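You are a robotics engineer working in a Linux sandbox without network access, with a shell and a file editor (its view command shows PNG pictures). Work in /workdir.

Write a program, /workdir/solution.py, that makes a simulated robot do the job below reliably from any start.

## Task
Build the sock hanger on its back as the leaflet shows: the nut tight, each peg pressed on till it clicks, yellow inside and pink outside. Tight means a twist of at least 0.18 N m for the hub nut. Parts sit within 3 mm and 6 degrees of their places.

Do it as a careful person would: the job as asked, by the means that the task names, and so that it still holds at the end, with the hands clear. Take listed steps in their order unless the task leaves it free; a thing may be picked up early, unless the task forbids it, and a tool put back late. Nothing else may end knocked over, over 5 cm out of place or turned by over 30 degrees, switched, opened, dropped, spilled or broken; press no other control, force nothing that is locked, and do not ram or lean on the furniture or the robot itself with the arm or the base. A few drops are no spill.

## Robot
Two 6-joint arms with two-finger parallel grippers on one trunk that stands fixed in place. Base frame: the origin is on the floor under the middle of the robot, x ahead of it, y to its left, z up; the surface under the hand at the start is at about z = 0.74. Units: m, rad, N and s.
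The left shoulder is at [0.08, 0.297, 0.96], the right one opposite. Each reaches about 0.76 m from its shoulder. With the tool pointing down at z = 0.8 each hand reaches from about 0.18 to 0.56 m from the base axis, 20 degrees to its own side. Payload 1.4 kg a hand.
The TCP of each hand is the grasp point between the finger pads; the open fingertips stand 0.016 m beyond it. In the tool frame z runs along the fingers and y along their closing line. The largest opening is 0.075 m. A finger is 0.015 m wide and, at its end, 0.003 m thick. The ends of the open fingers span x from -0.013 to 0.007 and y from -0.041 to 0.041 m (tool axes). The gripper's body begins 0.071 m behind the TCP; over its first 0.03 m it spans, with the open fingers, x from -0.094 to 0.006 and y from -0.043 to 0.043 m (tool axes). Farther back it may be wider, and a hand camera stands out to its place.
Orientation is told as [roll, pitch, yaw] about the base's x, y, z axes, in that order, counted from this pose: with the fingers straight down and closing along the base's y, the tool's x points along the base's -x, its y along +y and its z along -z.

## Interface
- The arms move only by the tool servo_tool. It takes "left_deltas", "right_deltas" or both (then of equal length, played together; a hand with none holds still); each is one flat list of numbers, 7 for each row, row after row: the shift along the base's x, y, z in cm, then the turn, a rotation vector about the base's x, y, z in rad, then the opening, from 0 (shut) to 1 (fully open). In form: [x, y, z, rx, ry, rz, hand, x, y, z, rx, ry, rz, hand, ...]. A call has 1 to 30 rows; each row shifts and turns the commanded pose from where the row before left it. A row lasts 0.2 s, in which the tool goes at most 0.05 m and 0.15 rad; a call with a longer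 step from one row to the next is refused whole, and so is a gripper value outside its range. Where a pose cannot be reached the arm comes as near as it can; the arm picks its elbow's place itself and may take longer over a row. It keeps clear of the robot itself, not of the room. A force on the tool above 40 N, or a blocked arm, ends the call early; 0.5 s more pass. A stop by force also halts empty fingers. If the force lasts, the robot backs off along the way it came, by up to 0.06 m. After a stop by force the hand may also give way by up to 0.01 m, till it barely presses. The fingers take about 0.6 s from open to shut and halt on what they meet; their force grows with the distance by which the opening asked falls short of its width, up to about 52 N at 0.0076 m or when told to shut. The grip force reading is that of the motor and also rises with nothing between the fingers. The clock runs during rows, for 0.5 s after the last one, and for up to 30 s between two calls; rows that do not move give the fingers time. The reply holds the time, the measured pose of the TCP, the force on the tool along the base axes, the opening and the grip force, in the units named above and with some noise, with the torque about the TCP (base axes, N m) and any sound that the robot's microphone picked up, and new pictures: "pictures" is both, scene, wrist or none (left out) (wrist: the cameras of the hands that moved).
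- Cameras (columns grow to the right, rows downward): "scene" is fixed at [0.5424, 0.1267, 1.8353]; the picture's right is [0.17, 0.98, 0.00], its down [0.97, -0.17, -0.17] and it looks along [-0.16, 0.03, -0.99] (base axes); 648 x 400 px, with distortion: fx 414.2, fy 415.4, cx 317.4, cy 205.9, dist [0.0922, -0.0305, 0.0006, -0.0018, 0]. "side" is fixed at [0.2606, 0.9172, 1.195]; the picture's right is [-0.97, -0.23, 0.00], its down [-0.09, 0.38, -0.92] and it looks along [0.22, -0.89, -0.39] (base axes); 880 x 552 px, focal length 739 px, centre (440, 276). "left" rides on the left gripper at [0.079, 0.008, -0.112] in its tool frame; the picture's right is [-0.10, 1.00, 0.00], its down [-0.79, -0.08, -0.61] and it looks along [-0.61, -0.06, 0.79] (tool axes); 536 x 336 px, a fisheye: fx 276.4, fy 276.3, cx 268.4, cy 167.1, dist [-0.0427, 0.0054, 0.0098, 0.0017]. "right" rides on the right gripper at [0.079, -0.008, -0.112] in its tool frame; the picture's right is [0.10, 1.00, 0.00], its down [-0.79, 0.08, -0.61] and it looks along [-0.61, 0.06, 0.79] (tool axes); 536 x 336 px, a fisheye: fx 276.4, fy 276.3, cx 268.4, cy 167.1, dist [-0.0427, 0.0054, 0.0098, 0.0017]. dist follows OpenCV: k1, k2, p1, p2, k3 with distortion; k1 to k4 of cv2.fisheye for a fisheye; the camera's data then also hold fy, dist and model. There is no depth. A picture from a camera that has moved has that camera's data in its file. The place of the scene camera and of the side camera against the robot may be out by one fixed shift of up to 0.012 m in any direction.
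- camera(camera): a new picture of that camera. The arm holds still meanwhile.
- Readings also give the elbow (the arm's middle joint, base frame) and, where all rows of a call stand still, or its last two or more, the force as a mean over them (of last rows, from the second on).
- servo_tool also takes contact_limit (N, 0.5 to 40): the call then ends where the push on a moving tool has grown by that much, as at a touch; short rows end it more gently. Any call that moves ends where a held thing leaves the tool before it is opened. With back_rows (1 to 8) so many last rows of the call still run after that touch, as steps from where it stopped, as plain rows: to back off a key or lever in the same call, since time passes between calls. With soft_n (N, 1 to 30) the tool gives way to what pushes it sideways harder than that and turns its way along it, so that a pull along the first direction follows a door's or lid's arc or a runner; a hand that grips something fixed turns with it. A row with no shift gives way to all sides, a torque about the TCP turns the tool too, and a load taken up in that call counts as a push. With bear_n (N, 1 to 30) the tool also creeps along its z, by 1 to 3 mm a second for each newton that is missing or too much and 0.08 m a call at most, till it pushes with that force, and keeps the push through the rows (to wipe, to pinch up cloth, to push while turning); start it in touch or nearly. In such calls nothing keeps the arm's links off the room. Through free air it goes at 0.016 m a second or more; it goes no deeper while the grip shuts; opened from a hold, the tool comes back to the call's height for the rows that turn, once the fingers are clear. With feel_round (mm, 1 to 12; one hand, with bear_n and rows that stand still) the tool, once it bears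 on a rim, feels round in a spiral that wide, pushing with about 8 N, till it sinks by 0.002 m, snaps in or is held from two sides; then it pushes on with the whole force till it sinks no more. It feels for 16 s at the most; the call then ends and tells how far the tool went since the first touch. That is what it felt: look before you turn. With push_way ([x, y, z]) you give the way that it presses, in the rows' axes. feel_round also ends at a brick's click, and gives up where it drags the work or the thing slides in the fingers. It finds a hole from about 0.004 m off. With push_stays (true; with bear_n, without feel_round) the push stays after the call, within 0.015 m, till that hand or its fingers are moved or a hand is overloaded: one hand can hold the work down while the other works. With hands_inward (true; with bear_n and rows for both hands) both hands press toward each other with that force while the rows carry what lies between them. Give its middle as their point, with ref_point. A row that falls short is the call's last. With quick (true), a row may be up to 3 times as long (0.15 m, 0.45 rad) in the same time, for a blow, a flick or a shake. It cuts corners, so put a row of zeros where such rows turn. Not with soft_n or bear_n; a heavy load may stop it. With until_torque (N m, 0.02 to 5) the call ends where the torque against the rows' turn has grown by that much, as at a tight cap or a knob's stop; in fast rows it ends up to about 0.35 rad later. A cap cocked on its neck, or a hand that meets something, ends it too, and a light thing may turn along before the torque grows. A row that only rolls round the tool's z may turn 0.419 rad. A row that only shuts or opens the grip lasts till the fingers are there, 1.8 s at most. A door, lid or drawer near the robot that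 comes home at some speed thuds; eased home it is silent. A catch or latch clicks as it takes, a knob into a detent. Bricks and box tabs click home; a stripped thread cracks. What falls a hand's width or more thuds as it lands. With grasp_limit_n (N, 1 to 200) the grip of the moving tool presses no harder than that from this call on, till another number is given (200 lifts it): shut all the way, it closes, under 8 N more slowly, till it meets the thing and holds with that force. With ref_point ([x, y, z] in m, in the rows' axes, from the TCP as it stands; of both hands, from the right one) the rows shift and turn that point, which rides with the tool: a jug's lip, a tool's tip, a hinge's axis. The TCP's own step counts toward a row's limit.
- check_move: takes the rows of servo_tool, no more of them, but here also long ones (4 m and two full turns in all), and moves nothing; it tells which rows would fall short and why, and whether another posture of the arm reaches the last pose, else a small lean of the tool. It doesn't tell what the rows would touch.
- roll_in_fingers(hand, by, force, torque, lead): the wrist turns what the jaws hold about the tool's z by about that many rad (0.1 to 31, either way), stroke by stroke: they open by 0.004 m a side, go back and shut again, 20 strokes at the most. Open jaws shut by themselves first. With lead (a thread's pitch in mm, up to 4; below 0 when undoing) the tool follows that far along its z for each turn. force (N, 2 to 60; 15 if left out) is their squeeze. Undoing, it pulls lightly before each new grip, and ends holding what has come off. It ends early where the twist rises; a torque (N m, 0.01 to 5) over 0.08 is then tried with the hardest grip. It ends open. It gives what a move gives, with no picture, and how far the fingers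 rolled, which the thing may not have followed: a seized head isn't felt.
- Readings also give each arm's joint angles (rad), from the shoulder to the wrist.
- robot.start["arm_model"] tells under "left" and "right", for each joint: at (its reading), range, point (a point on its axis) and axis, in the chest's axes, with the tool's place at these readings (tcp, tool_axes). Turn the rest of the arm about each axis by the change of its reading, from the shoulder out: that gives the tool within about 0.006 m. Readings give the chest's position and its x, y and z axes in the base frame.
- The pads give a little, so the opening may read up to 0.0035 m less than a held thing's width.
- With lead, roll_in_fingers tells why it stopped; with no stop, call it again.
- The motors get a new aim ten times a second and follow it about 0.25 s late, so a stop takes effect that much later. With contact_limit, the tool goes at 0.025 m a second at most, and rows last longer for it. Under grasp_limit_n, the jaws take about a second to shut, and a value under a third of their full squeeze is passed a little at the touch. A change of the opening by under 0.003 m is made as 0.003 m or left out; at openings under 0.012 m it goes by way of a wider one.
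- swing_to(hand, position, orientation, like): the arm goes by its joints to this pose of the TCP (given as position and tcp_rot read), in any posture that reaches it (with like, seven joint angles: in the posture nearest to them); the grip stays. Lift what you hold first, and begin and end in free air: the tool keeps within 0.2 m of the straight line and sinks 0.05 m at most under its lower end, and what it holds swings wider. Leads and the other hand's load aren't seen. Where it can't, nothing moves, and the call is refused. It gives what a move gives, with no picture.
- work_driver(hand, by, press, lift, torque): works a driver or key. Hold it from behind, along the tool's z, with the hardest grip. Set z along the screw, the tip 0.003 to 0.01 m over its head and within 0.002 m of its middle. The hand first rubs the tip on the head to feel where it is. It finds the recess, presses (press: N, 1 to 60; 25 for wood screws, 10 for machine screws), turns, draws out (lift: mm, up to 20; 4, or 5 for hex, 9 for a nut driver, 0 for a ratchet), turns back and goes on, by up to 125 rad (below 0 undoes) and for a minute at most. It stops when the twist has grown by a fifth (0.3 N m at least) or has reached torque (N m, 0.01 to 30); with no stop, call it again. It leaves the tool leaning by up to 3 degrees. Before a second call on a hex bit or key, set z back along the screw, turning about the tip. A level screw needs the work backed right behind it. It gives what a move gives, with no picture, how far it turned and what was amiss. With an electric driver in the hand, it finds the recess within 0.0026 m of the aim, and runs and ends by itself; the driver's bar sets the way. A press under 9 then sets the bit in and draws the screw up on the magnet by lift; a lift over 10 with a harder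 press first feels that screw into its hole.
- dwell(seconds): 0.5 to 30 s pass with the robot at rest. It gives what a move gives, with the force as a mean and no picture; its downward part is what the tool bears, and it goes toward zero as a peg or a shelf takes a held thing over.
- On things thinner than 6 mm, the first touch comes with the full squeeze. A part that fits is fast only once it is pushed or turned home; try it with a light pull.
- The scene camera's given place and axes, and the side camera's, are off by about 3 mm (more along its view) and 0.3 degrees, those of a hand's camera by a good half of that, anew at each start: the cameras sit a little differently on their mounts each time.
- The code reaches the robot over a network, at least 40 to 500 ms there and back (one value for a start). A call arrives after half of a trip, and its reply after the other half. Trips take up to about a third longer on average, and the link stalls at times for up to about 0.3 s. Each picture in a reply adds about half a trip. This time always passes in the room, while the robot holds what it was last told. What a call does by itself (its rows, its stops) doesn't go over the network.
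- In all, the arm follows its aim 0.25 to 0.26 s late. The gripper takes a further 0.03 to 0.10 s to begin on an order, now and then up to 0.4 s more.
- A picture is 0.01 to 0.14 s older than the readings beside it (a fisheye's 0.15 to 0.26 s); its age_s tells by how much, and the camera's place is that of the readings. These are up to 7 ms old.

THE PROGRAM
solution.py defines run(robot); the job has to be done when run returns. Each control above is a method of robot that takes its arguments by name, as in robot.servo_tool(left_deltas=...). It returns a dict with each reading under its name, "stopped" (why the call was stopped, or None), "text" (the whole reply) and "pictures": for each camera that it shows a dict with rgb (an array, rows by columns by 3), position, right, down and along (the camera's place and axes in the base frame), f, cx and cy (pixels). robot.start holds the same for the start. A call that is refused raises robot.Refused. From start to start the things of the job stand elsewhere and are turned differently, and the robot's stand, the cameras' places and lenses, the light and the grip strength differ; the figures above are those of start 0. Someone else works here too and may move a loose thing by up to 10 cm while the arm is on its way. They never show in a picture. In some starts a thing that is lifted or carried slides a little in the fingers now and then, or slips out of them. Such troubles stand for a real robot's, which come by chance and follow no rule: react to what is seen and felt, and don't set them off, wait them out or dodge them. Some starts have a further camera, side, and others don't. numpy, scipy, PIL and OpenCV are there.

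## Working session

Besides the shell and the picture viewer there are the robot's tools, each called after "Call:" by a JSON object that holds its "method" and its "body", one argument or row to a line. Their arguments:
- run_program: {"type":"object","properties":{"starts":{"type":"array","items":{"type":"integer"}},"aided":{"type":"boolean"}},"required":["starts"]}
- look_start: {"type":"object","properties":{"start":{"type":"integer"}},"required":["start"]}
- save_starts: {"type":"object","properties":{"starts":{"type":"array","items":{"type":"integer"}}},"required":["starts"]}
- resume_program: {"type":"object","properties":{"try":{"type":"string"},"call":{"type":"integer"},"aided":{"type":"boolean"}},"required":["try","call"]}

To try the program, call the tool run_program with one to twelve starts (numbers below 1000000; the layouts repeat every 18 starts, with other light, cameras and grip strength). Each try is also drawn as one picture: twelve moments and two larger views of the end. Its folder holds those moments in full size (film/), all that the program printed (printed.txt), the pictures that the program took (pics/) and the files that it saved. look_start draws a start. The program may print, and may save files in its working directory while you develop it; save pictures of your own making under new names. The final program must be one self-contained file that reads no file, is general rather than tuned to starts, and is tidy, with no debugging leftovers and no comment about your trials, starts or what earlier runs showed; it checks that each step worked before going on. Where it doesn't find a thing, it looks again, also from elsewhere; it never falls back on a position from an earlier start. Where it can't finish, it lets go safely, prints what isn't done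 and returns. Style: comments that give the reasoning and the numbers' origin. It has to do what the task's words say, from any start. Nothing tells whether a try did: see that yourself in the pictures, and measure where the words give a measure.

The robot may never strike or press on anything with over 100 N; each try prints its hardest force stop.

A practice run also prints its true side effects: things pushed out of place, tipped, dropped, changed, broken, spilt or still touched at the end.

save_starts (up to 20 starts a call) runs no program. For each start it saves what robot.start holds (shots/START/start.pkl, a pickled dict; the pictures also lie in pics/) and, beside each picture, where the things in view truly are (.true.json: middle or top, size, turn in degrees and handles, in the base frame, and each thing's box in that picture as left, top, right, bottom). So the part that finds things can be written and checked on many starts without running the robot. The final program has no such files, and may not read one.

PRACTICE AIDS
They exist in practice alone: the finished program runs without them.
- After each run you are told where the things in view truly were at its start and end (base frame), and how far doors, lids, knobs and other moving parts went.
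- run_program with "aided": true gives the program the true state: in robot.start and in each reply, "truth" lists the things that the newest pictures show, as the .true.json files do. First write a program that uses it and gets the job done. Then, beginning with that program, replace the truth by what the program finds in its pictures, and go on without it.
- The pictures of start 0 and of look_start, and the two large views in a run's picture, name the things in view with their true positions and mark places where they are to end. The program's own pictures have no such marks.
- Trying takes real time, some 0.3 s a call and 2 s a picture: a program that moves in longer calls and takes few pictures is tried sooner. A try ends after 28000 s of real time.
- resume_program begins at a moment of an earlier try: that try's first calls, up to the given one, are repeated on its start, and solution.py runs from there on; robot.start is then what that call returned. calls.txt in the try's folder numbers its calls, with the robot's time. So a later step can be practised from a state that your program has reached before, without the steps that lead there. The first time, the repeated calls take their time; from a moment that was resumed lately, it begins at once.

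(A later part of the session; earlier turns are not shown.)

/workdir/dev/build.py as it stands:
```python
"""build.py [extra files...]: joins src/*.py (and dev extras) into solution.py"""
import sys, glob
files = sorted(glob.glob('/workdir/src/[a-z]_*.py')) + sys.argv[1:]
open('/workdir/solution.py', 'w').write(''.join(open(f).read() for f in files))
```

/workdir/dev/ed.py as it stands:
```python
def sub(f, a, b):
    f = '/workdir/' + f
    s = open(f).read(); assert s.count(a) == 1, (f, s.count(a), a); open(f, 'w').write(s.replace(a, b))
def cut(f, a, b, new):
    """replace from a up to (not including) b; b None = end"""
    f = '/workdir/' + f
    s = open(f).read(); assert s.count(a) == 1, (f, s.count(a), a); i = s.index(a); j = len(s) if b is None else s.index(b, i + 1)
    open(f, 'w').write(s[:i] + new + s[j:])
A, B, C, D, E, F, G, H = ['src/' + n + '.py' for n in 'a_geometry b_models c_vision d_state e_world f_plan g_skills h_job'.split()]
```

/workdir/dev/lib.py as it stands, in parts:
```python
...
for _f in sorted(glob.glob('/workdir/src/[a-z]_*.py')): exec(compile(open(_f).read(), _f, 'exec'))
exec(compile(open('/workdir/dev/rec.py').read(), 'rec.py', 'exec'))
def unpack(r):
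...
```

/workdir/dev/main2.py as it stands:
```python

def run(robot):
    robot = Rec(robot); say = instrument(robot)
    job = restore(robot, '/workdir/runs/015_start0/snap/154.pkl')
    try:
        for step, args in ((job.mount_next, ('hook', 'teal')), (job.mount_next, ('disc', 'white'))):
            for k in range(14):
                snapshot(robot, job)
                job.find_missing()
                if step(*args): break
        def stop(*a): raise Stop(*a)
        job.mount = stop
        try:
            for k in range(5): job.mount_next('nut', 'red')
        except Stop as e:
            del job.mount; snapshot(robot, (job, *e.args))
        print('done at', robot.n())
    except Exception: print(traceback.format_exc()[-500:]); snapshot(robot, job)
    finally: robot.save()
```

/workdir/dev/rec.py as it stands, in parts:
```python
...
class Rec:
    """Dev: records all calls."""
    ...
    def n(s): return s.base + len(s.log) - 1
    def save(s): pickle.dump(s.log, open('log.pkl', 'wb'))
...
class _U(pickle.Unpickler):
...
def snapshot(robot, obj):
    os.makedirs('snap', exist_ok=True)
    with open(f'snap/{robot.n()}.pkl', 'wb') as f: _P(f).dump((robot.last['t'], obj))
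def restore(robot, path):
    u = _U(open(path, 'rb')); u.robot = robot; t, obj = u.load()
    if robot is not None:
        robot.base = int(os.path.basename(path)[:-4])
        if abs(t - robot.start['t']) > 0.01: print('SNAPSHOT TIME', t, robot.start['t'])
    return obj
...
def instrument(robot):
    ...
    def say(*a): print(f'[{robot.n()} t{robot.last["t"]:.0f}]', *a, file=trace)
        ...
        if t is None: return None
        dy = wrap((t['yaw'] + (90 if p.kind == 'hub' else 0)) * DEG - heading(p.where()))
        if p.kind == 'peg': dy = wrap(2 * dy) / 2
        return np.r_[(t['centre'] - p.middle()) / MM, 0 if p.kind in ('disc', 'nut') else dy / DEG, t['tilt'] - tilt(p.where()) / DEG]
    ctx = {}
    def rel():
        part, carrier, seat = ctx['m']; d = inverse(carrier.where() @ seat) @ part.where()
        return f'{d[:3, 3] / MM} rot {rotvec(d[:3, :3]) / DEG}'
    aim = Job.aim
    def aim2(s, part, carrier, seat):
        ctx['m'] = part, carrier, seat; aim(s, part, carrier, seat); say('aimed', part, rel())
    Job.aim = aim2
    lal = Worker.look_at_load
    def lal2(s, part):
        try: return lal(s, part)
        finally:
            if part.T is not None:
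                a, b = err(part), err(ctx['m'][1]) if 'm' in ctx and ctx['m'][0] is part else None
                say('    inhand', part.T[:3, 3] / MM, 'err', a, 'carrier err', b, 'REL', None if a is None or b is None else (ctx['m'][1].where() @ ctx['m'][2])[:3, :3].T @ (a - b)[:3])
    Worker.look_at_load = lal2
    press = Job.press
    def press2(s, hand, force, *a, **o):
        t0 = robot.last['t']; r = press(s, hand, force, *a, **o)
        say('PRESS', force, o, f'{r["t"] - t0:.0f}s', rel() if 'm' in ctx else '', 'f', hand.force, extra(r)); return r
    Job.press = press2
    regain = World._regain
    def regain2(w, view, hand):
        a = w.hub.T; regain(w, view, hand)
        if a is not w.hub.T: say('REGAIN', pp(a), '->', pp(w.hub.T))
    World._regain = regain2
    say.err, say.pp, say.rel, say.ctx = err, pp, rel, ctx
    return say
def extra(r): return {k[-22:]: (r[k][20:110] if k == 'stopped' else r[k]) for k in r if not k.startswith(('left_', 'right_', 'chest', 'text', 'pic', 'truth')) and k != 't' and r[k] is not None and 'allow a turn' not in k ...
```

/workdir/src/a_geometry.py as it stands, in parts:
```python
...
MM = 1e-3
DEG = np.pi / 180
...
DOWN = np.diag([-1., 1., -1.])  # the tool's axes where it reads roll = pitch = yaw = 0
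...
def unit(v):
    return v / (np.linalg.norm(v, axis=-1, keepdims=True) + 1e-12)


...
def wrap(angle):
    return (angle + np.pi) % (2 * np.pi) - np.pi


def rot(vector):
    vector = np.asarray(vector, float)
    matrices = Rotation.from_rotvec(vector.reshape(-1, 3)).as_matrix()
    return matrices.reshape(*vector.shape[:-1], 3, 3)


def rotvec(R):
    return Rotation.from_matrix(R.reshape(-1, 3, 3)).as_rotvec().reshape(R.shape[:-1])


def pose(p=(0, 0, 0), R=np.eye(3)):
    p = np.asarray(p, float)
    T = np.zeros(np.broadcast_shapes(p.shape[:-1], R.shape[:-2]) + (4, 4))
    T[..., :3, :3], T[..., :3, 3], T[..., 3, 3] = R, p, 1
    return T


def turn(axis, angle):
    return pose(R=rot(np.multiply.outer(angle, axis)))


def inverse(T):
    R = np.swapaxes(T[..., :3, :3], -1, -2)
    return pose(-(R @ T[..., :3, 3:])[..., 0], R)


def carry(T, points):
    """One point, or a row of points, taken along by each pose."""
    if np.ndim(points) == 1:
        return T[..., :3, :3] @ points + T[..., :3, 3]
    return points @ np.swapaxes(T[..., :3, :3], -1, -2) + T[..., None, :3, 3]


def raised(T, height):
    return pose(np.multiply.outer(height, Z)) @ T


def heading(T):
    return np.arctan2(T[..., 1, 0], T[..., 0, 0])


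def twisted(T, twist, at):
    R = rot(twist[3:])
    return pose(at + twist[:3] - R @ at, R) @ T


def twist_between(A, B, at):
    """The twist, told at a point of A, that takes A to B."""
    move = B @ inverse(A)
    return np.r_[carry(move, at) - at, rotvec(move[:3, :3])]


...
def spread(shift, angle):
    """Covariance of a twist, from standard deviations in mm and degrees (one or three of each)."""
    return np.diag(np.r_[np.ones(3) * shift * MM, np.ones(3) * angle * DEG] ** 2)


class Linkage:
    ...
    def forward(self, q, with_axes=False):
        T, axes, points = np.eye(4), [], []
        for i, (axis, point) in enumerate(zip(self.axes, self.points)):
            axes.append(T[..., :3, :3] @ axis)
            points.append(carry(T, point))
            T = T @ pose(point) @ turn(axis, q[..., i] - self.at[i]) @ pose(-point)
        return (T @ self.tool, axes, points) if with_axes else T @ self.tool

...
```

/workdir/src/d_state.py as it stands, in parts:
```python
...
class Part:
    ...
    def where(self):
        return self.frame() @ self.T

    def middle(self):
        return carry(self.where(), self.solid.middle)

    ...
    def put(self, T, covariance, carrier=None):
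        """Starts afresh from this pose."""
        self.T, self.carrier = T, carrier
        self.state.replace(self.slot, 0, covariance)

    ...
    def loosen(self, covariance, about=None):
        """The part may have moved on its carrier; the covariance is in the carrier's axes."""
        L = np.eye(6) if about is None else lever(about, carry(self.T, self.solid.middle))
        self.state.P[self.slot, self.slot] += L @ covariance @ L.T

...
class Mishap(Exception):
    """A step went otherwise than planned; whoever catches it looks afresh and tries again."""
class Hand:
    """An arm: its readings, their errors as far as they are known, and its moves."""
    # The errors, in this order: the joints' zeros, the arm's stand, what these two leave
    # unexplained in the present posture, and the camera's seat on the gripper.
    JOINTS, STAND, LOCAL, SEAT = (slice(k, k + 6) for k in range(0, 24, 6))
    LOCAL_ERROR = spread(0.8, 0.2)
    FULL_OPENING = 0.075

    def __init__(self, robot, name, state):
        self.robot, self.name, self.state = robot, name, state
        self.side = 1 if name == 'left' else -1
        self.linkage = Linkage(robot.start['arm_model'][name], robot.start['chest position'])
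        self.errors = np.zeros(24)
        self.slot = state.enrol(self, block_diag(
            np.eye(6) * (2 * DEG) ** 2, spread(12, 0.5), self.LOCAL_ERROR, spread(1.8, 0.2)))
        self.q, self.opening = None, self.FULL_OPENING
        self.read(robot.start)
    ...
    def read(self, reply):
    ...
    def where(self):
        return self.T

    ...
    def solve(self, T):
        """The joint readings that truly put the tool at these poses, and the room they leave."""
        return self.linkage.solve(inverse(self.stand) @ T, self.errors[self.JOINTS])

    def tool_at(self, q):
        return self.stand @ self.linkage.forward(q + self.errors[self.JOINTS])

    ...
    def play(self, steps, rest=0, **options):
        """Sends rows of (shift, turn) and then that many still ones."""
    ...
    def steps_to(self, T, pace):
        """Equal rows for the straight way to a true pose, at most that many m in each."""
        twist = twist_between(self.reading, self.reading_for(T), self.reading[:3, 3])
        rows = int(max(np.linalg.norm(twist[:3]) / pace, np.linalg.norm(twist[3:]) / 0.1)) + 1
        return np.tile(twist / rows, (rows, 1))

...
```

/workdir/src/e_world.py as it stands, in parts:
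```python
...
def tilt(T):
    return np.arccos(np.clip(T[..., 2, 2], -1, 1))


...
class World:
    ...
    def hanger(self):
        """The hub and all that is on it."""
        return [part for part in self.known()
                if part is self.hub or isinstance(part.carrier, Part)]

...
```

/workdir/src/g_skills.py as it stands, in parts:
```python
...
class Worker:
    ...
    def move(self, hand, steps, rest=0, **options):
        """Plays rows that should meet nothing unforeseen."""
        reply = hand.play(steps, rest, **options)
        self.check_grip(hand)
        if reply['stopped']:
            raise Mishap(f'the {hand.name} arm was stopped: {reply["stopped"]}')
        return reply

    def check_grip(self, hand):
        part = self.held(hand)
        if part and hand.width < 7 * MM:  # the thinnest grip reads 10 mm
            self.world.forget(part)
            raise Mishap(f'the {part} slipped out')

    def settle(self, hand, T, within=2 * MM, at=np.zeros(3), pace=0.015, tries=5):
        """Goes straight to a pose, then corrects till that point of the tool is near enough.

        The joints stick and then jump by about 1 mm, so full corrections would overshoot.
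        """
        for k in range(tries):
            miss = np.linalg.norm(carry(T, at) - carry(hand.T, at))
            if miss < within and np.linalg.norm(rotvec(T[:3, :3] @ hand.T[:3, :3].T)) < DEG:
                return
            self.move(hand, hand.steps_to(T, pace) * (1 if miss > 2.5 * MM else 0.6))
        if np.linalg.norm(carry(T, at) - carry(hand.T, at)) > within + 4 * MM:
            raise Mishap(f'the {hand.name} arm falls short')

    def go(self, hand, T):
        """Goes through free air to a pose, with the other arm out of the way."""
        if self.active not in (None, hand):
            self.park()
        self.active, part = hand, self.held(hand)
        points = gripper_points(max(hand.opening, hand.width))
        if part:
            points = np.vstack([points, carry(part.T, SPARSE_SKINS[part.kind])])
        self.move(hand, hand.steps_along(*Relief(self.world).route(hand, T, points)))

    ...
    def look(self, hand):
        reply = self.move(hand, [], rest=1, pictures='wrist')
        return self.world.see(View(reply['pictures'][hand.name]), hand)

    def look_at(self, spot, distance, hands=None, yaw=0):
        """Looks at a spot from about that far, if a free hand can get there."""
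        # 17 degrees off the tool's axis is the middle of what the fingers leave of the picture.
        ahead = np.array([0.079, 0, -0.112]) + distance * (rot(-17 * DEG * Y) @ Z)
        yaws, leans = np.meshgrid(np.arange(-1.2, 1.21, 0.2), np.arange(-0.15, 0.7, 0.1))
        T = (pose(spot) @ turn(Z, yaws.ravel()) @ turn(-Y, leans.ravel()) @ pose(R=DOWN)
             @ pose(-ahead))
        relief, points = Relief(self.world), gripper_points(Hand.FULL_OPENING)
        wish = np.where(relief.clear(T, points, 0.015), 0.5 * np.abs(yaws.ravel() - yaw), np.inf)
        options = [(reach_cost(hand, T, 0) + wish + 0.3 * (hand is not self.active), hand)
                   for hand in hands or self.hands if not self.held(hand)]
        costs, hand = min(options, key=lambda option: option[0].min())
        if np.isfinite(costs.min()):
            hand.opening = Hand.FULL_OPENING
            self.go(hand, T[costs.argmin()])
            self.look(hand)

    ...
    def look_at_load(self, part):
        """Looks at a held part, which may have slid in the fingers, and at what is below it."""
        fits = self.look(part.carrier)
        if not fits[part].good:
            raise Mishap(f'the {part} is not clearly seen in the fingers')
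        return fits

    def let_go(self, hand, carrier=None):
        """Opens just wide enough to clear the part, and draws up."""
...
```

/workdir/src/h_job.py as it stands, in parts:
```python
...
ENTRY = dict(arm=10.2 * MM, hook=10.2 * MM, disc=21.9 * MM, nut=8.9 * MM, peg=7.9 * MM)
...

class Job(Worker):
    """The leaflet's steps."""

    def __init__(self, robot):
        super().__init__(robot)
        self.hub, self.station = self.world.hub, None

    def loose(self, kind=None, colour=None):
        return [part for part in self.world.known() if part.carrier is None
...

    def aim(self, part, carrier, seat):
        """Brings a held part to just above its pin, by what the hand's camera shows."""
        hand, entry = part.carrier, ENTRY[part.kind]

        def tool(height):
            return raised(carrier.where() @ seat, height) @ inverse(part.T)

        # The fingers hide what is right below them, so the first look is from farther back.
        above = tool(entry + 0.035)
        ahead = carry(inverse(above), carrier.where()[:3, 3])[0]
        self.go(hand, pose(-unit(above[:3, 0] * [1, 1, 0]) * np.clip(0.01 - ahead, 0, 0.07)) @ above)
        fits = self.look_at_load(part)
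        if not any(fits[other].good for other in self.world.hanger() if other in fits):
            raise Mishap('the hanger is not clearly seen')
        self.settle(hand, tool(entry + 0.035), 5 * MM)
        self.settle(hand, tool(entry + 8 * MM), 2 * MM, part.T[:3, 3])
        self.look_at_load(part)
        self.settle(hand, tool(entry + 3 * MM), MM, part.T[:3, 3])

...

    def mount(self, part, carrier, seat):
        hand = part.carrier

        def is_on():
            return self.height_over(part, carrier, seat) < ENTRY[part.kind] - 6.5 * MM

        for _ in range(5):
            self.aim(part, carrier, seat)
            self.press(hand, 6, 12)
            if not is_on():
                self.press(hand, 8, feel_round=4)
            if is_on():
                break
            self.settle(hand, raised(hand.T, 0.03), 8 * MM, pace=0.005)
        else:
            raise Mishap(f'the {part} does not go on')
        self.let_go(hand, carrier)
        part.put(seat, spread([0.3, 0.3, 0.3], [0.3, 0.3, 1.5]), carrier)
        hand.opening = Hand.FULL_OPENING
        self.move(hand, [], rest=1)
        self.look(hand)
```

View /workdir/v/a.png

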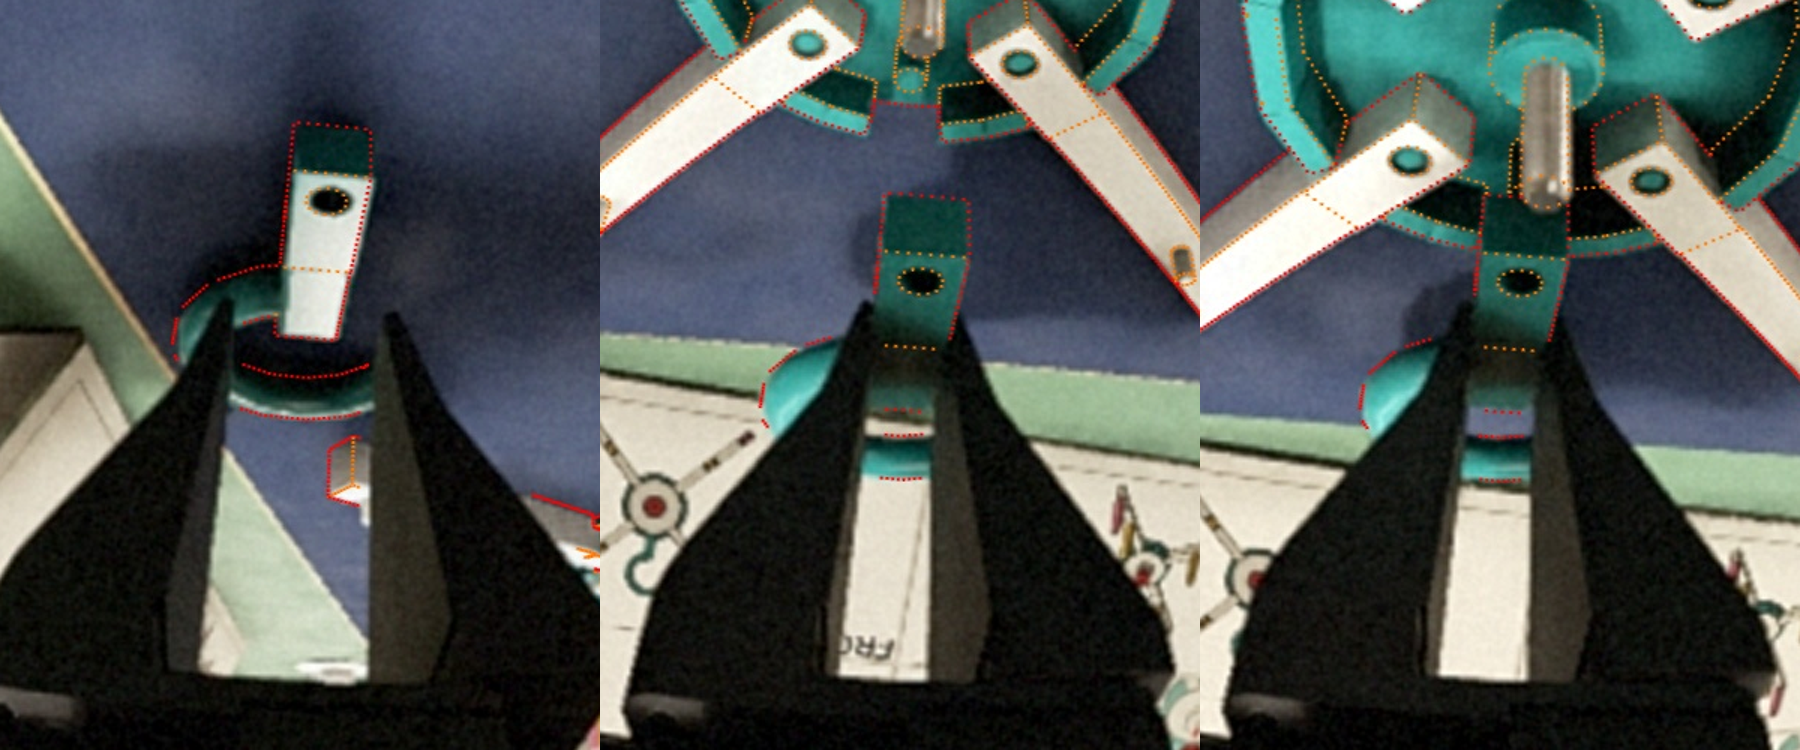

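```bash
cd /workdir/dev; python - <<'EOF'
from ed import *
cut(G, '    def settle(self', '    def go(self', '''    def settle(self, hand, T, within=2 * MM, at=np.zeros(3), pace=0.015, tries=5):
        """Goes straight to a pose, then corrects till that point of the tool is near enough.

        The joints stick and then jump by about 1 mm, so full corrections would overshoot.
        """
        for _ in range(tries):
            miss = carry(T, at) - carry(hand.T, at)
            if (np.linalg.norm(miss / within) < 1
                    and np.linalg.norm(rotvec(T[:3, :3] @ hand.T[:3, :3].T)) < DEG):
                return
            self.move(hand, hand.steps_to(T, pace) * (1 if np.linalg.norm(miss) > 2.5 * MM else 0.6))
        if np.linalg.norm((carry(T, at) - carry(hand.T, at)) / (within + 4 * MM)) > 1:
            raise Mishap(f'the {hand.name} arm falls short')

''')
sub(D, '''    FULL_OPENING = 0.075
''', '''    FULL_OPENING = 0.075
    CAMERA = np.array([0.079, 0, -0.112])  # its place in the tool's frame
''')
sub(G, 'ahead = np.array([0.079, 0, -0.112]) + distance', 'ahead = Hand.CAMERA + distance')
cut(H, '    def aim(self', None, '''

class Mounting:
    """Bringing the hole of a held part onto its pin, bolt or stud."""
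    GIVE = 0.15 * MM  # per newton: the arm bends by that much more than its joints tell

    def __init__(self, job, part, carrier, seat):
        self.job, self.part, self.carrier, self.seat = job, part, carrier, seat
        self.hand, self.entry = part.carrier, ENTRY[part.kind]

    def tool(self, gap):
        """The tool's pose with the hole that far above the pin's top."""
        return raised(self.carrier.where() @ self.seat, self.entry + gap) @ inverse(self.part.T)

    def depth(self):
        """How far the hole is below the pin's top while the hand presses."""
        height = (inverse(self.carrier.where() @ self.seat) @ self.part.where())[2, 3]
        return self.entry - height - self.GIVE * max(0, self.hand.force[2])

    def sight(self):
        return self.hand.T[:3, :3] @ unit(self.part.T[:3, 3] - Hand.CAMERA)

    def approach(self):
        job, hand, above = self.job, self.hand, self.tool(0.035)
        # The fingers hide what is right below them, so the first look is from farther back.
        ahead = carry(inverse(above), self.carrier.where()[:3, 3])[0]
        job.go(hand, pose(-unit(above[:3, 0] * [1, 1, 0]) * np.clip(0.01 - ahead, 0, 0.07)) @ above)
        fits = job.look_at_load(self.part)
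        if not any(fits[part].good for part in job.world.hanger() if part in fits):
            raise Mishap('the hanger is not clearly seen')
        job.settle(hand, self.tool(0.035), 5 * MM)
        job.settle(hand, self.tool(8 * MM), 2 * MM, self.part.T[:3, 3])
        job.look_at_load(self.part)

    def aim(self, aside):
        T = pose(aside * unit(self.sight() * [1, 1, 0])) @ self.tool(3.5 * MM)
        self.job.settle(self.hand, T, np.array([0.6, 0.6, 2]) * MM, self.part.T[:3, 3], tries=8)

    def press(self, force, rest=10, **options):
        """Pushes straight down. The robot may end such a call by itself, which is no mishap."""
        reply = self.hand.play([], rest, bear_n=force, push_way=[0, 0, -1], **options)
        self.job.hub.loosen(spread([1.5, 1.5, 0], [0, 0, 1.5]))  # the hanger may have slid
        self.job.check_grip(self.hand)
        return reply

    def lift(self, height):
        self.job.settle(self.hand, raised(self.hand.T, height), 4 * MM, pace=0.005)

    def engage(self):
        """Tries till the pin is in the hole."""
        for _ in range(4):
            self.approach()
            for aside in (0, 0, 1.3 * MM, -1.3 * MM):
                self.aim(aside)
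                self.press(6)
                if self.depth() > 5 * MM:
                    return
                # A picture leaves open how far along the line of sight the hole is. Now that
                # it rests on the pin's top, its height settles that.
                shift = 0.8 * self.depth() * self.sight() / self.sight()[2]
                self.part.T = pose(shift @ self.hand.T[:3, :3]) @ self.part.T
                self.lift(5 * MM)
            # Feeling round comes last, since it tends to drag the light hanger along.
            self.aim(0)
            self.press(8, 3, feel_round=4)
            if self.depth() > 5 * MM:
                return
            self.lift(0.03)
        raise Mishap(f'the {self.part} does not go on')
''')
s = open('/workdir/' + H).read()
i, j = s.index('class Job(Worker)'), s.index('class Mounting:')
s = s[:i] + s[j:] + '\n\n' + s[i:j].rstrip() + '''

    def mount(self, part, carrier, seat):
        hand, mounting = part.carrier, Mounting(self, part, carrier, seat)
        mounting.engage()
        mounting.press(6)
        self.let_go(hand, carrier)
        part.put(seat, spread([0.3, 0.3, 0.3], [0.3, 0.3, 1.5]), carrier)
        hand.opening = Hand.FULL_OPENING
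        self.move(hand, [], rest=1)
        self.look(hand)
'''
open('/workdir/' + H, 'w').write(s)
cut('dev/rec.py', '    aim = Job.aim', '    lal = Worker', '''    init = Mounting.__init__
    def init2(s, job, *a): ctx['m'] = a; init(s, job, *a)
    Mounting.__init__ = init2
''')
cut('dev/rec.py', '    press = Job.press', '    regain = World', '''    press = Mounting.press
    def press2(s, force, *a, **o):
        ctx['m'] = s.part, s.carrier, s.seat; before = rel().split('rot')[0]
        t0 = robot.last['t']; r = press(s, force, *a, **o)
        say('PRESS', s.part.kind, force, o, f'{r["t"] - t0:.0f}s', before, '->', rel(), f'depth {s.depth() / MM:.1f} f {s.hand.force[2]:.1f}', extra(r)); return r
    Mounting.press = press2
''')
EOF
python build.py rec.py main2.py; python -c "import lib"
```

```text
(no output)
```

Call:
{"method": "resume_program", "body": {
  "try": "015_start0",
  "call": 154,
  "aided": true
}}

```text
start 0: the program ran to its end; ended at 470 s after 69 calls; force stops 0; side effects: socks nut is still touched; picture: runs/017_start0/film.png
truly, at the start (base frame, m): hanger hub middle [0.435, 0.118, 0.766], turned -95.0 degrees; hanger arm middle [0.343, 0.228, 0.759], turned 167.0 degrees; hanger arm middle [0.424, 0.275, 0.759], turned 0.0 degrees; hanger arm middle [0.402, -0.036, 0.759], turned 103.0 degrees; hanger arm middle [0.424, -0.125, 0.759], turned 0.0 degrees; hanger hook middle [0.556, -0.16, 0.755], turned 73.0 degrees; clamp disc middle [0.647, 0.386, 0.746], turned -11.0 degrees; hub nut middle [0.544, 0.386, 0.754], turned -84.0 degrees; yellow hanger peg middle [0.42, 0.385, 0.78], turned -90.0 degrees; yellow hanger peg middle [0.48, 0.445, 0.78], turned -90.0 degrees; yellow hanger peg middle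 [0.42, -0.185, 0.78], turned -90.0 degrees; yellow hanger peg middle [0.48, -0.245, 0.78], turned -90.0 degrees; pink hanger peg middle [0.48, 0.385, 0.78], turned -90.0 degrees; pink hanger peg middle [0.42, 0.445, 0.78], turned -90.0 degrees; pink hanger peg middle [0.48, -0.185, 0.78], turned -90.0 degrees; pink hanger peg middle [0.42, -0.245, 0.78], turned -90.0 degrees
truly, at the end (base frame, m): hanger hub middle [0.45, 0.039, 0.766], turned -90.0 degrees; hanger arm middle [0.385, 0.103, 0.759], turned 136.0 degrees; hanger arm middle [0.514, 0.104, 0.759], turned 46.0 degrees; hanger arm middle [0.385, -0.025, 0.759], turned -136.0 degrees; hanger arm middle [0.514, -0.025, 0.759], turned -45.0 degrees; hanger hook middle [0.522, 0.04, 0.755], turned 0.0 degrees; clamp disc middle [0.451, 0.039, 0.769], turned -64.0 degrees; hub nut middle [0.543, 0.386, 0.776], turned -84.0 degrees; yellow hanger peg middle [0.42, 0.385, 0.78], turned -90.0 degrees; yellow hanger peg middle [0.48, 0.445, 0.78], turned -90.0 degrees; yellow hanger peg middle [0.42, -0.185, 0.78], turned -90.0 degrees; yellow hanger peg middle [0.48, -0.245, 0.78], turned -90.0 degrees; pink hanger peg middle [0.48, 0.385, 0.78], turned -90.0 degrees; pink hanger peg middle [0.42, 0.445, 0.78], turned -90.0 degrees; pink hanger peg middle [0.48, -0.185, 0.78], turned -90.0 degrees; pink hanger peg middle [0.42, -0.245, 0.78], turned -90.0 degrees
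done at 223
```

```bash
cd /workdir; cut -c1-210 runs/017_start0/trace.txt | tail -n +6
```

```text
[166 t383]   see right 0.3s thub:0.4/0.73 thook*:0.4/0.81 warm:1.0/0.81 warm:1.0/0.82 ppeg:0.2/0.87 rnut:0.5/0.75 missing 16 []
[166 t383]     inhand [29.33  0.02 10.59] err [ 7.45  2.7  -2.33 -0.09  0.05] carrier err [ 4.24  1.91  0.05 -0.23 -0.26] REL [ 3.21  0.77 -2.4 ]
[170 t387]   see right 0.4s warm:0.1/0.83 warm:0.2/0.84 thub:0.4/0.65 warm:1.0/0.82 warm:1.0/0.87 thook*:0.4/0.76 missing 16 []
[170 t387]     inhand [29.24 -0.06 10.88] err [ 6.76  1.97 -1.66 -0.19  0.72] carrier err [ 4.28  1.82  0.05 -0.29 -0.28] REL [ 2.48  0.13 -1.72]
[172 t391] PRESS hook 6 {} 3s [-0.22 -0.46 13.47]  -> [-0.19 -0.8  11.57] rot [-0.37  0.14  0.23] depth -2.5 f 7.3 {}
[178 t397] PRESS hook 6 {} 3s [ 0.22 -0.33 15.03]  -> [ 0.39  0.29 -1.66] rot [ 0.03 -0.29 -0.11] depth 11.2 f 4.2 {}
[179 t400] PRESS hook 6 {} 3s [ 0.39  0.29 -1.66]  -> [ 0.49  0.53 -1.85] rot [-0.02 -0.3  -0.02] depth 10.8 f 8.2 {}
[183 t404]   see right 0.3s warm:0.1/0.99 thub:0.4/0.63 warm:1.0/0.84 warm:1.0/0.86 thook:1.0/0.74 rnut:0.4/0.64 missing 16 []
[183 t404] look_at [0.64 0.39 0.75] 0.21
[186 t415]   see left 1.0s wdisc:1.0/0.87 missing 16 []
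[186 t415] take white disc left cost 1.5 at [642.36 385.35 739.68] yaw 0 tilt 1 lean 26 w 29 to [444.82  37.34 763.29] yaw -60 tilt 0
[188 t418]   see left 1.5s wdisc:1.0/0.89 missing 16 []
[194 t425]   see left 1.1s wdisc:0.9/0.81 missing 16 []
[200 t434]   see left 1.0s warm:0.2/0.97 wdisc*:0.8/0.72 warm:1.0/0.79 warm:1.0/0.88 thub:0.5/0.73 warm:0.2/0.59 thook:0.6/0.64 ypeg:1.0/0.62 ppeg:1.0/0.78 ppeg:1.0/0.32 ypeg:1.0/0.75 missing 16 []
[200 t434]     inhand [ 1.55  0.06 23.05] err [ 4.62  0.81 -0.61  0.   -0.58] carrier err [ 4.07  1.19  0.09 -0.37 -0.29] REL [ 0.61  0.29 -0.7 ]
[204 t439]   see left 0.9s warm:0.3/0.98 warm:0.9/0.73 warm:0.9/0.84 thub:0.5/0.69 wdisc*:0.8/0.73 warm:0.4/0.89 thook:0.6/0.69 ypeg:1.0/0.61 ppeg:1.0/0.71 ppeg:1.0/0.34 ypeg:1.0/0.62 missing 16 []
[204 t439]     inhand [ 1.52 -0.07 23.43] err [ 4.3   1.48 -0.61  0.   -0.47] carrier err [ 4.07  0.97  0.09 -0.33 -0.28] REL [-0.32  0.45 -0.7 ]
[209 t446] PRESS disc 6 {} 3s [-0.13  0.64 25.56]  -> [-0.3   0.68 -0.82] rot [-0.1  -0.05  0.11] depth 22.3 f 3.0 {}
[210 t449] PRESS disc 6 {} 3s [-0.3   0.68 -0.82]  -> [ 0.33  0.51 -1.23] rot [-0.05 -0.15 -0.01] depth 21.9 f 8.0 {}
[214 t453]   see left 0.7s warm:0.2/0.98 warm:0.8/0.81 warm:0.8/0.89 thub:0.7/0.52 wdisc:1.0/0.59 warm:0.8/0.90 thook:0.6/0.62 ypeg:1.0/0.58 ppeg:1.0/0.34 ypeg:0.2/0.56 missing 16 []
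[214 t453] look_at [0.54 0.38 0.75] 0.21
[216 t457]   see left 1.4s ppeg:0.6/0.59 ypeg:0.3/0.51 warm:0.5/0.67 rnut:1.0/0.86 thook:0.3/0.51 missing 16 []
[216 t457] take red nut left cost 1.1 at [539.08 385.28 746.95] yaw -0 tilt 0 lean 9 w 26 to [445.18  38.22 776.27] yaw 0 tilt 0
[218 t462]   see left 1.4s ppeg:1.0/0.73 ypeg:0.5/0.58 warm:0.4/0.70 warm:0.6/0.90 rnut:1.0/0.89 missing 16 []
[220 t465]   see left 1.6s ppeg:1.0/0.72 ypeg:0.5/0.73 rnut:1.0/0.83 warm:0.3/0.69 warm:0.5/0.87 missing 16 []
```

```bash
cd /workdir/dev; cat > main2.py <<'EOF'

def run(robot):
    robot = Rec(robot); say = instrument(robot)
    job, part, carrier, seat = restore(robot, '/workdir/runs/017_start0/snap/223.pkl')
    hand = part.carrier
    def tr(name):
        ts = robot.last.get('truth', [])
        return [(t['centre'], t['yaw'], t['tilt']) for t in ts if name in t['name']]
    try:
        m = Mounting(job, part, carrier, seat)
        m.approach(); m.aim(0); m.press(6); m.press(6)
        q = [round(float(hand.solve(twisted(hand.T, np.r_[0, 0, 0, 0, 0, a], part.middle()))[1]), 2) for a in np.arange(-3, 3.1, 0.5)]
        say('room', q)
        hand.play([], 1, pictures='wrist'); say('nut', tr('nut'), 'hub', tr('hub')[:1])
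        for k in range(3):
            r = hand.play(np.tile([0, 0, 0, 0, 0, -0.1], (5, 1)), 2, bear_n=6, push_way=[0, 0, -1], ref_point=(part.middle() - hand.T[:3, 3]).tolist(), pictures='wrist')
            say('turn', say.rel(), f'depth {m.depth() / MM:.1f}', hand.force, r['left_torque'], extra(r), 'nut', tr('nut'), 'hub', tr('r hub'))
        job.let_go(hand, carrier); hand.opening = 0.075; hand.play([], 1); job.look(hand); say('nut', tr('nut'), 'hub', tr('r hub'))
        snapshot(robot, (job, part)); print(robot.n())
    except Exception: print(traceback.format_exc()[-500:])
    finally: robot.save()
EOF
python build.py rec.py main2.py
```

```text
(no output)
```

Call:
{"method": "resume_program", "body": {
  "try": "017_start0",
  "call": 223,
  "aided": true
}}

```text
start 0: the program ran to its end; ended at 499 s after 17 calls; force stops 0; side effects: none; picture: runs/018_start0/film.png
truly, at the start (base frame, m): hanger hub middle [0.435, 0.118, 0.766], turned -95.0 degrees; hanger arm middle [0.343, 0.228, 0.759], turned 167.0 degrees; hanger arm middle [0.424, 0.275, 0.759], turned 0.0 degrees; hanger arm middle [0.402, -0.036, 0.759], turned 103.0 degrees; hanger arm middle [0.424, -0.125, 0.759], turned 0.0 degrees; hanger hook middle [0.556, -0.16, 0.755], turned 73.0 degrees; clamp disc middle [0.647, 0.386, 0.746], turned -11.0 degrees; hub nut middle [0.544, 0.386, 0.754], turned -84.0 degrees; yellow hanger peg middle [0.42, 0.385, 0.78], turned -90.0 degrees; yellow hanger peg middle [0.48, 0.445, 0.78], turned -90.0 degrees; yellow hanger peg middle [0.42, -0.185, 0.78], turned -90.0 degrees; yellow hanger peg middle [0.48, -0.245, 0.78], turned -90.0 degrees; pink hanger peg middle [0.48, 0.385, 0.78], turned -90.0 degrees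; pink hanger peg middle [0.42, 0.445, 0.78], turned -90.0 degrees; pink hanger peg middle [0.48, -0.185, 0.78], turned -90.0 degrees; pink hanger peg middle [0.42, -0.245, 0.78], turned -90.0 degrees
truly, at the end (base frame, m): hanger hub middle [0.451, 0.04, 0.766], turned -90.0 degrees; hanger arm middle [0.386, 0.103, 0.759], turned 137.0 degrees; hanger arm middle [0.515, 0.105, 0.759], turned 46.0 degrees; hanger arm middle [0.386, -0.024, 0.759], turned -136.0 degrees; hanger arm middle [0.515, -0.025, 0.759], turned -46.0 degrees; hanger hook middle [0.523, 0.04, 0.755], turned 0.0 degrees; clamp disc middle [0.451, 0.04, 0.769], turned -65.0 degrees; hub nut middle [0.451, 0.04, 0.789], turned -168.0 degrees; yellow hanger peg middle [0.42, 0.385, 0.78], turned -90.0 degrees; yellow hanger peg middle [0.48, 0.445, 0.78], turned -90.0 degrees; yellow hanger peg middle [0.42, -0.185, 0.78], turned -90.0 degrees; yellow hanger peg middle [0.48, -0.245, 0.78], turned -90.0 degrees; pink hanger peg middle [0.48, 0.385, 0.78], turned -90.0 degrees; pink hanger peg middle [0.42, 0.445, 0.78], turned -90.0 degrees; pink hanger peg middle [0.48, -0.185, 0.78], turned -90.0 degrees; pink hanger peg middle [0.42, -0.245, 0.78], turned -90.0 degrees
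240
```

```bash
cd /workdir; cut -c1-290 runs/018_start0/trace.txt
```

```text
[225 t474]   see left 2.1s warm:0.2/0.99 warm:0.8/0.86 warm:0.8/0.95 thub:0.6/0.67 warm:0.5/0.93 wdisc:0.9/0.79 thook:0.7/0.67 rnut*:0.5/0.65 ypeg:1.0/0.70 ppeg:0.7/0.76 ppeg:0.6/0.36 ypeg:0.4/0.77 missing 16 []
[225 t474]     inhand [ 0.85 -0.08 20.08] err [ 4.79  1.64 -1.25  0.   -0.29] carrier err [ 5.11  0.86  0.1  -0.38 -0.28] REL [-0.32  0.77 -1.34]
[228 t479]   see left 1.5s warm:0.2/0.98 warm:0.8/0.87 warm:0.8/0.95 thub:0.6/0.72 wdisc:0.8/0.75 warm:0.7/0.94 thook:0.5/0.76 rnut*:0.5/0.66 ypeg:0.7/0.79 ppeg:0.4/0.71 ppeg:0.6/0.33 ypeg:0.1/0.68 missing 16 []
[228 t479]     inhand [ 0.67 -0.25 20.31] err [ 4.73  1.15 -0.18  0.    0.41] carrier err [ 5.04  0.76  0.09 -0.4  -0.28] REL [-0.3   0.39 -0.26]
[231 t485] PRESS nut 6 {} 3s [ 0.23  0.24 12.22]  -> [0.07 0.08 4.32] rot [-0.14  0.02  0.13] depth 3.8 f 5.5 {}
[232 t487] PRESS nut 6 {} 3s [0.07 0.08 4.32]  -> [0.22 0.16 4.22] rot [-0.15  0.02  0.13] depth 3.5 f 7.6 {}
[232 t487] room [-0.99, -0.48, 0.03, 0.54, 0.7, 0.75, 0.77, 0.75, 0.71, 0.64, 0.14, -0.37, -0.88]
[233 t488] nut [([0.45, 0.04, 0.789], -82.0, 0)] hub [([0.45, 0.04, 0.766], -90.0, 0)]
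[234 t490] turn [1.46 0.87 4.55] rot [ -1.13   0.81 -28.01] depth 3.3 [-4.46  1.97  7.29] [0.18, -0.18, 0.05] {} nut [([0.451, 0.04, 0.789], -110.0, 1)] hub [([0.45, 0.04, 0.767], -90.0, 1)]
[235 t492] turn [2.59 0.94 5.47] rot [ -2.17   1.75 -56.91] depth 2.4 [-3.91  1.87  7.15] [0.12, -0.17, 0.02] {} nut [([0.452, 0.04, 0.79], -139.0, 2)] hub [([0.451, 0.04, 0.768], -90.0, 2)]
[236 t494] turn [3.65 0.81 6.02] rot [ -3.45   2.88 -85.68] depth 1.7 [-2.39  1.76  7.92] [0.09, -0.26, 0.06] {} nut [([0.453, 0.04, 0.791], -168.0, 3)] hub [([0.452, 0.04, 0.769], -90.0, 3)]
[240 t498]   see left 1.2s warm:0.1/0.96 warm:0.8/0.93 warm:0.8/0.52 thook:0.5/0.65 thub:0.7/0.77 warm:0.8/0.92 wdisc:1.0/0.75 rnut:1.0/0.85 missing 16 []
[240 t498] nut [([0.451, 0.04, 0.789], -168.0, 0)] hub [([0.451, 0.04, 0.766], -90.0, 0)]
```

```bash
cd /workdir/dev; cat > main2.py <<'EOF'

def run(robot):
    robot = Rec(robot); say = instrument(robot)
    job, part = restore(robot, '/workdir/runs/018_start0/snap/240.pkl')
    hand = job.hands[0]
    def tr(name):
        ts = robot.last.get('truth', [])
        return [(t['centre'], t['yaw'], t['tilt']) for t in ts if name in t['name']]
    try:
        def tool(h, yaw=-0.6): return pose(part.where()[:3, 3] + (0.016 + 0.004 + h) * Z, rot(yaw * Z) @ DOWN)
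        say([round(float(hand.solve(tool(0, a))[1]), 2) for a in np.arange(-3, 3.1, 0.5)])
        for k in range(5):
            hand.opening = 0.04
            job.settle(hand, tool(0.02), 2 * MM); job.look(hand); say('nut', tr('nut'), 'hub', tr('r hub'), 'est', part.middle() / MM)
            job.settle(hand, tool(0), MM)
            t0 = robot.last['t']
            r = robot.roll_in_fingers(hand=hand.name, by=12.0, force=15, lead=1.0); hand.read(r)
            say(f'{r["t"] - t0:.0f}s', (hand.T[:3, 3] - part.where()[:3, 3]) / MM, f'yaw {heading(hand.T @ pose(R=DOWN)):.2f} w {hand.width}', {k: r[k] for k in r if not k.startswith(('left_', 'right_', 'chest', 'text', 'pic', 'truth'))})
            hand.opening = 0.04
            job.settle(hand, raised(hand.T, 0.02), 5 * MM); job.hub.loosen(spread([3, 3, 0], [0, 0, 5])); part.loosen(spread([0, 0, 2], 0))
            snapshot(robot, (job, part))
        job.look(hand); say('nut', tr('nut'), 'hub', tr('r hub'))
    except Exception: print(traceback.format_exc()[-500:])
    finally: robot.save()
EOF
python build.py rec.py main2.py
```

```text
(no output)
```

Call:
{"method": "resume_program", "body": {
  "try": "018_start0",
  "call": 240,
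  "aided": true
}}

```text
start 0: the program ran to its end; ended at 734 s after 47 calls; force stops 0; side effects: none; picture: runs/019_start0/film.png
truly, at the start (base frame, m): hanger hub middle [0.435, 0.118, 0.766], turned -95.0 degrees; hanger arm middle [0.343, 0.228, 0.759], turned 167.0 degrees; hanger arm middle [0.424, 0.275, 0.759], turned 0.0 degrees; hanger arm middle [0.402, -0.036, 0.759], turned 103.0 degrees; hanger arm middle [0.424, -0.125, 0.759], turned 0.0 degrees; hanger hook middle [0.556, -0.16, 0.755], turned 73.0 degrees; clamp disc middle [0.647, 0.386, 0.746], turned -11.0 degrees; hub nut middle [0.544, 0.386, 0.754], turned -84.0 degrees; yellow hanger peg middle [0.42, 0.385, 0.78], turned -90.0 degrees; yellow hanger peg middle [0.48, 0.445, 0.78], turned -90.0 degrees; yellow hanger peg middle [0.42, -0.185, 0.78], turned -90.0 degrees; yellow hanger peg middle [0.48, -0.245, 0.78], turned -90.0 degrees; pink hanger peg middle [0.48, 0.385, 0.78], turned -90.0 degrees; pink hanger peg middle [0.42, 0.445, 0.78], turned -90.0 degrees; pink hanger peg middle [0.48, -0.185, 0.78], turned -90.0 degrees; pink hanger peg middle [0.42, -0.245, 0.78], turned -90.0 degrees
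truly, at the end (base frame, m): hanger hub middle [0.468, 0.047, 0.766], turned -101.0 degrees; hanger arm middle [0.414, 0.12, 0.759], turned 127.0 degrees; hanger arm middle [0.541, 0.1, 0.759], turned 37.0 degrees; hanger arm middle [0.394, -0.007, 0.759], turned -143.0 degrees; hanger arm middle [0.522, -0.027, 0.759], turned -53.0 degrees; hanger hook middle [0.539, 0.035, 0.755], turned -8.0 degrees; clamp disc middle [0.468, 0.046, 0.769], turned -76.0 degrees; hub nut middle [0.468, 0.047, 0.787], turned -84.0 degrees; yellow hanger peg middle [0.42, 0.385, 0.78], turned -90.0 degrees; yellow hanger peg middle [0.48, 0.445, 0.78], turned -90.0 degrees; yellow hanger peg middle [0.42, -0.185, 0.78], turned -90.0 degrees; yellow hanger peg middle [0.48, -0.245, 0.78], turned -90.0 degrees; pink hanger peg middle [0.48, 0.385, 0.78], turned -90.0 degrees; pink hanger peg middle [0.42, 0.445, 0.78], turned -90.0 degrees; pink hanger peg middle [0.48, -0.185, 0.78], turned -90.0 degrees; pink hanger peg middle [0.42, -0.245, 0.78], turned -90.0 degrees
```

```bash
cd /workdir; grep -v ' see ' runs/019_start0/trace.txt | cut -c1-490; ls runs/019_start0/snap
```

```text
[240 t498] [-0.24, 0.29, 0.59, 0.51, 0.39, 0.35, 0.45, 0.54, 0.52, 0.01, -0.52, -1.07, -0.54]
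[242 t503] nut [([0.451, 0.04, 0.789], -168.0, 0)] hub [([0.451, 0.04, 0.766], -90.0, 0)] est [446.83  39.07 789.28]
[248 t550] 40s [ 1.75  0.23 19.51] yaw -2.74 w 0.0248 {'stopped': 'the arm has no room for the strokes', 't': 549.5, 'fingers rolled': 2.81, 'strokes': 6}
[255 t562] nut [([0.454, 0.042, 0.788], 35.0, 0)] hub [([0.454, 0.042, 0.766], -94.0, 0)] est [449.53  40.58 788.35]
[260 t597] 30s [ 1.45 -2.96 18.6 ] yaw -2.76 w 0.0244 {'stopped': 'the arm has no room for the strokes', 't': 597.3, 'fingers rolled': 2.374, 'strokes': 5}
[264 t605] nut [([0.458, 0.041, 0.788], -98.0, 0)] hub [([0.458, 0.041, 0.766], -95.0, 0)] est [453.84  40.44 788.37]
[267 t647] 39s [ 4.04 -0.02 19.95] yaw -2.74 w 0.0252 {'stopped': 'the arm has no room for the strokes', 't': 647.4, 'fingers rolled': 2.723, 'strokes': 6}
[271 t655] nut [([0.461, 0.042, 0.787], 112.0, 0)] hub [([0.461, 0.042, 0.766], -97.0, 0)] est [458.14  40.94 786.95]
[277 t690] 29s [-1.76 -2.05 18.14] yaw -2.75 w 0.0252 {'stopped': 'the arm has no room for the strokes', 't': 690.4, 'fingers rolled': 1.798, 'strokes': 5}
[282 t699] nut [([0.465, 0.044, 0.787], 15.0, 0)] hub [([0.465, 0.044, 0.766], -99.0, 0)] est [461.25  42.95 787.23]
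[285 t732] 29s [-1.46 -1.77 18.46] yaw -2.75 w 0.0241 {'stopped': 'the arm has no room for the strokes', 't': 731.6, 'fingers rolled': 1.798, 'strokes': 5}
[287 t734] nut [([0.468, 0.047, 0.787], -84.0, 0)] hub [([0.468, 0.047, 0.766], -101.0, 0)]
249.pkl
261.pkl
268.pkl
278.pkl
286.pkl
```

```bash
cd /workdir/dev; cat > main2.py <<'EOF'

def steps_round(hand, axis, angle, rows):
    start = hand.tool_at(hand.q); c = carry(start @ inverse(hand.T), axis)
    T = hand.linkage.forward(hand.solve(pose(c) @ turn(Z, np.linspace(0, angle, rows + 1)) @ pose(-c) @ start)[0])
    return np.array([twist_between(a, b, a[:3, 3]) for a, b in zip(T, T[1:])])

def run(robot):
    robot = Rec(robot); say = instrument(robot)
    job, part = restore(robot, '/workdir/runs/019_start0/snap/286.pkl')
    hand = job.hands[0]
    def tr():
        ts = robot.last.get('truth', [])
        n, h = [[t for t in ts if name in t['name']] for name in ('nut', 'r hub')]
        return f"nut {n[0]['centre']} {n[0]['yaw']} t{n[0]['tilt']} hub {h[0]['yaw']} rel {(n[0]['yaw'] - h[0]['yaw']) % 360}" if n and h else (n, h)
    try:
        def tool(h, yaw=0.75): return pose(part.where()[:3, 3] + (0.016 + 0.004 + h) * Z, rot(yaw * Z) @ DOWN)
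        for k in range(9):
            hand.opening = 0.06
            job.settle(hand, tool(0.0), 2 * MM); job.look(hand); say(tr(), 'est', part.middle() / MM)
            job.settle(hand, tool(0), MM)
            snapshot(robot, (job, part))
            hand.opening = 0; hand.play([], 1)
            r = hand.play([], 5, bear_n=12, push_way=[0, 0, -1]); say('   pressed', hand.width, hand.force, r['left_torque'])
            y0 = heading(hand.T); t0 = r['t']
            r = hand.play(steps_round(hand, part.middle(), -3.3, 25), bear_n=12, push_way=[0, 0, -1], until_torque=0.2, pictures='wrist')
            say(f'   turned {(y0 - heading(hand.T)) % 6.283:.2f} {r["t"] - t0:.0f}s', hand.force, r['left_torque'], extra(r), tr(), f'tilt {180 - tilt(hand.T) / DEG:.1f}', hand.T[:3, 3] / MM)
            hand.opening = 0.06; hand.play([], 2)
            job.hub.loosen(spread([3, 3, 0], [0, 0, 5])); part.loosen(spread([0, 0, 1], 0))
            job.move(hand, steps_round(hand, part.middle(), wrap(0.75 - heading(hand.T @ pose(R=DOWN)) - 2) + 2, 25))
        job.look(hand); say(tr())
    except Exception: print(traceback.format_exc()[-500:])
    finally: robot.save()
EOF
python build.py rec.py main2.py
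```

```text
(no output)
```

Call:
{"method": "resume_program", "body": {
  "try": "019_start0",
  "call": 286,
  "aided": true
}}

```text
start 0: the program ran to its end; ended at 737 s after 5 calls; force stops 0; side effects: none; picture: runs/020_start0/film.png
truly, at the start (base frame, m): hanger hub middle [0.435, 0.118, 0.766], turned -95.0 degrees; hanger arm middle [0.343, 0.228, 0.759], turned 167.0 degrees; hanger arm middle [0.424, 0.275, 0.759], turned 0.0 degrees; hanger arm middle [0.402, -0.036, 0.759], turned 103.0 degrees; hanger arm middle [0.424, -0.125, 0.759], turned 0.0 degrees; hanger hook middle [0.556, -0.16, 0.755], turned 73.0 degrees; clamp disc middle [0.647, 0.386, 0.746], turned -11.0 degrees; hub nut middle [0.544, 0.386, 0.754], turned -84.0 degrees; yellow hanger peg middle [0.42, 0.385, 0.78], turned -90.0 degrees; yellow hanger peg middle [0.48, 0.445, 0.78], turned -90.0 degrees; yellow hanger peg middle [0.42, -0.185, 0.78], turned -90.0 degrees; yellow hanger peg middle [0.48, -0.245, 0.78], turned -90.0 degrees; pink hanger peg middle [0.48, 0.385, 0.78], turned -90.0 degrees; pink hanger peg middle [0.42, 0.445, 0.78], turned -90.0 degrees; pink hanger peg middle [0.48, -0.185, 0.78], turned -90.0 degrees; pink hanger peg middle [0.42, -0.245, 0.78], turned -90.0 degrees
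truly, at the end (base frame, m): hanger hub middle [0.468, 0.047, 0.766], turned -101.0 degrees; hanger arm middle [0.414, 0.12, 0.759], turned 127.0 degrees; hanger arm middle [0.541, 0.1, 0.759], turned 37.0 degrees; hanger arm middle [0.394, -0.007, 0.759], turned -143.0 degrees; hanger arm middle [0.522, -0.027, 0.759], turned -53.0 degrees; hanger hook middle [0.539, 0.035, 0.755], turned -8.0 degrees; clamp disc middle [0.468, 0.046, 0.769], turned -76.0 degrees; hub nut middle [0.468, 0.047, 0.787], turned -84.0 degrees; yellow hanger peg middle [0.42, 0.385, 0.78], turned -90.0 degrees; yellow hanger peg middle [0.48, 0.445, 0.78], turned -90.0 degrees; yellow hanger peg middle [0.42, -0.185, 0.78], turned -90.0 degrees; yellow hanger peg middle [0.48, -0.245, 0.78], turned -90.0 degrees; pink hanger peg middle [0.48, 0.385, 0.78], turned -90.0 degrees; pink hanger peg middle [0.42, 0.445, 0.78], turned -90.0 degrees; pink hanger peg middle [0.48, -0.185, 0.78], turned -90.0 degrees; pink hanger peg middle [0.42, -0.245, 0.78], turned -90.0 degrees
Traceback (most recent call last):
  File "solution.py", line 1852, in run
    job.settle(hand, tool(0.0), 2 * MM); job.look(hand); say(tr(), 'est', part.middle() / MM)
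    ~~~~~~~~~~^^^^^^^^^^^^^^^^^^^^^^^^^
  File "solution.py", line 1364, in settle
    raise Mishap(f'the {hand.name} arm falls short')
<run_path>.Mishap: the left arm falls short
```

```bash
cd /workdir; grep -v ' see ' runs/020_start0/trace.txt | cut -c1-390; ls runs/020_start0/snap
```

```text
ls: cannot access 'runs/020_start0/snap': No such file or directory
```

```bash
cd /workdir/dev; python - <<'EOF'
from ed import *
sub('dev/main2.py', "        for k in range(9):\n", "        job.go(hand, tool(0.02))\n        for k in range(9):\n")
EOF
python build.py rec.py main2.py
```

```text
(no output)
```

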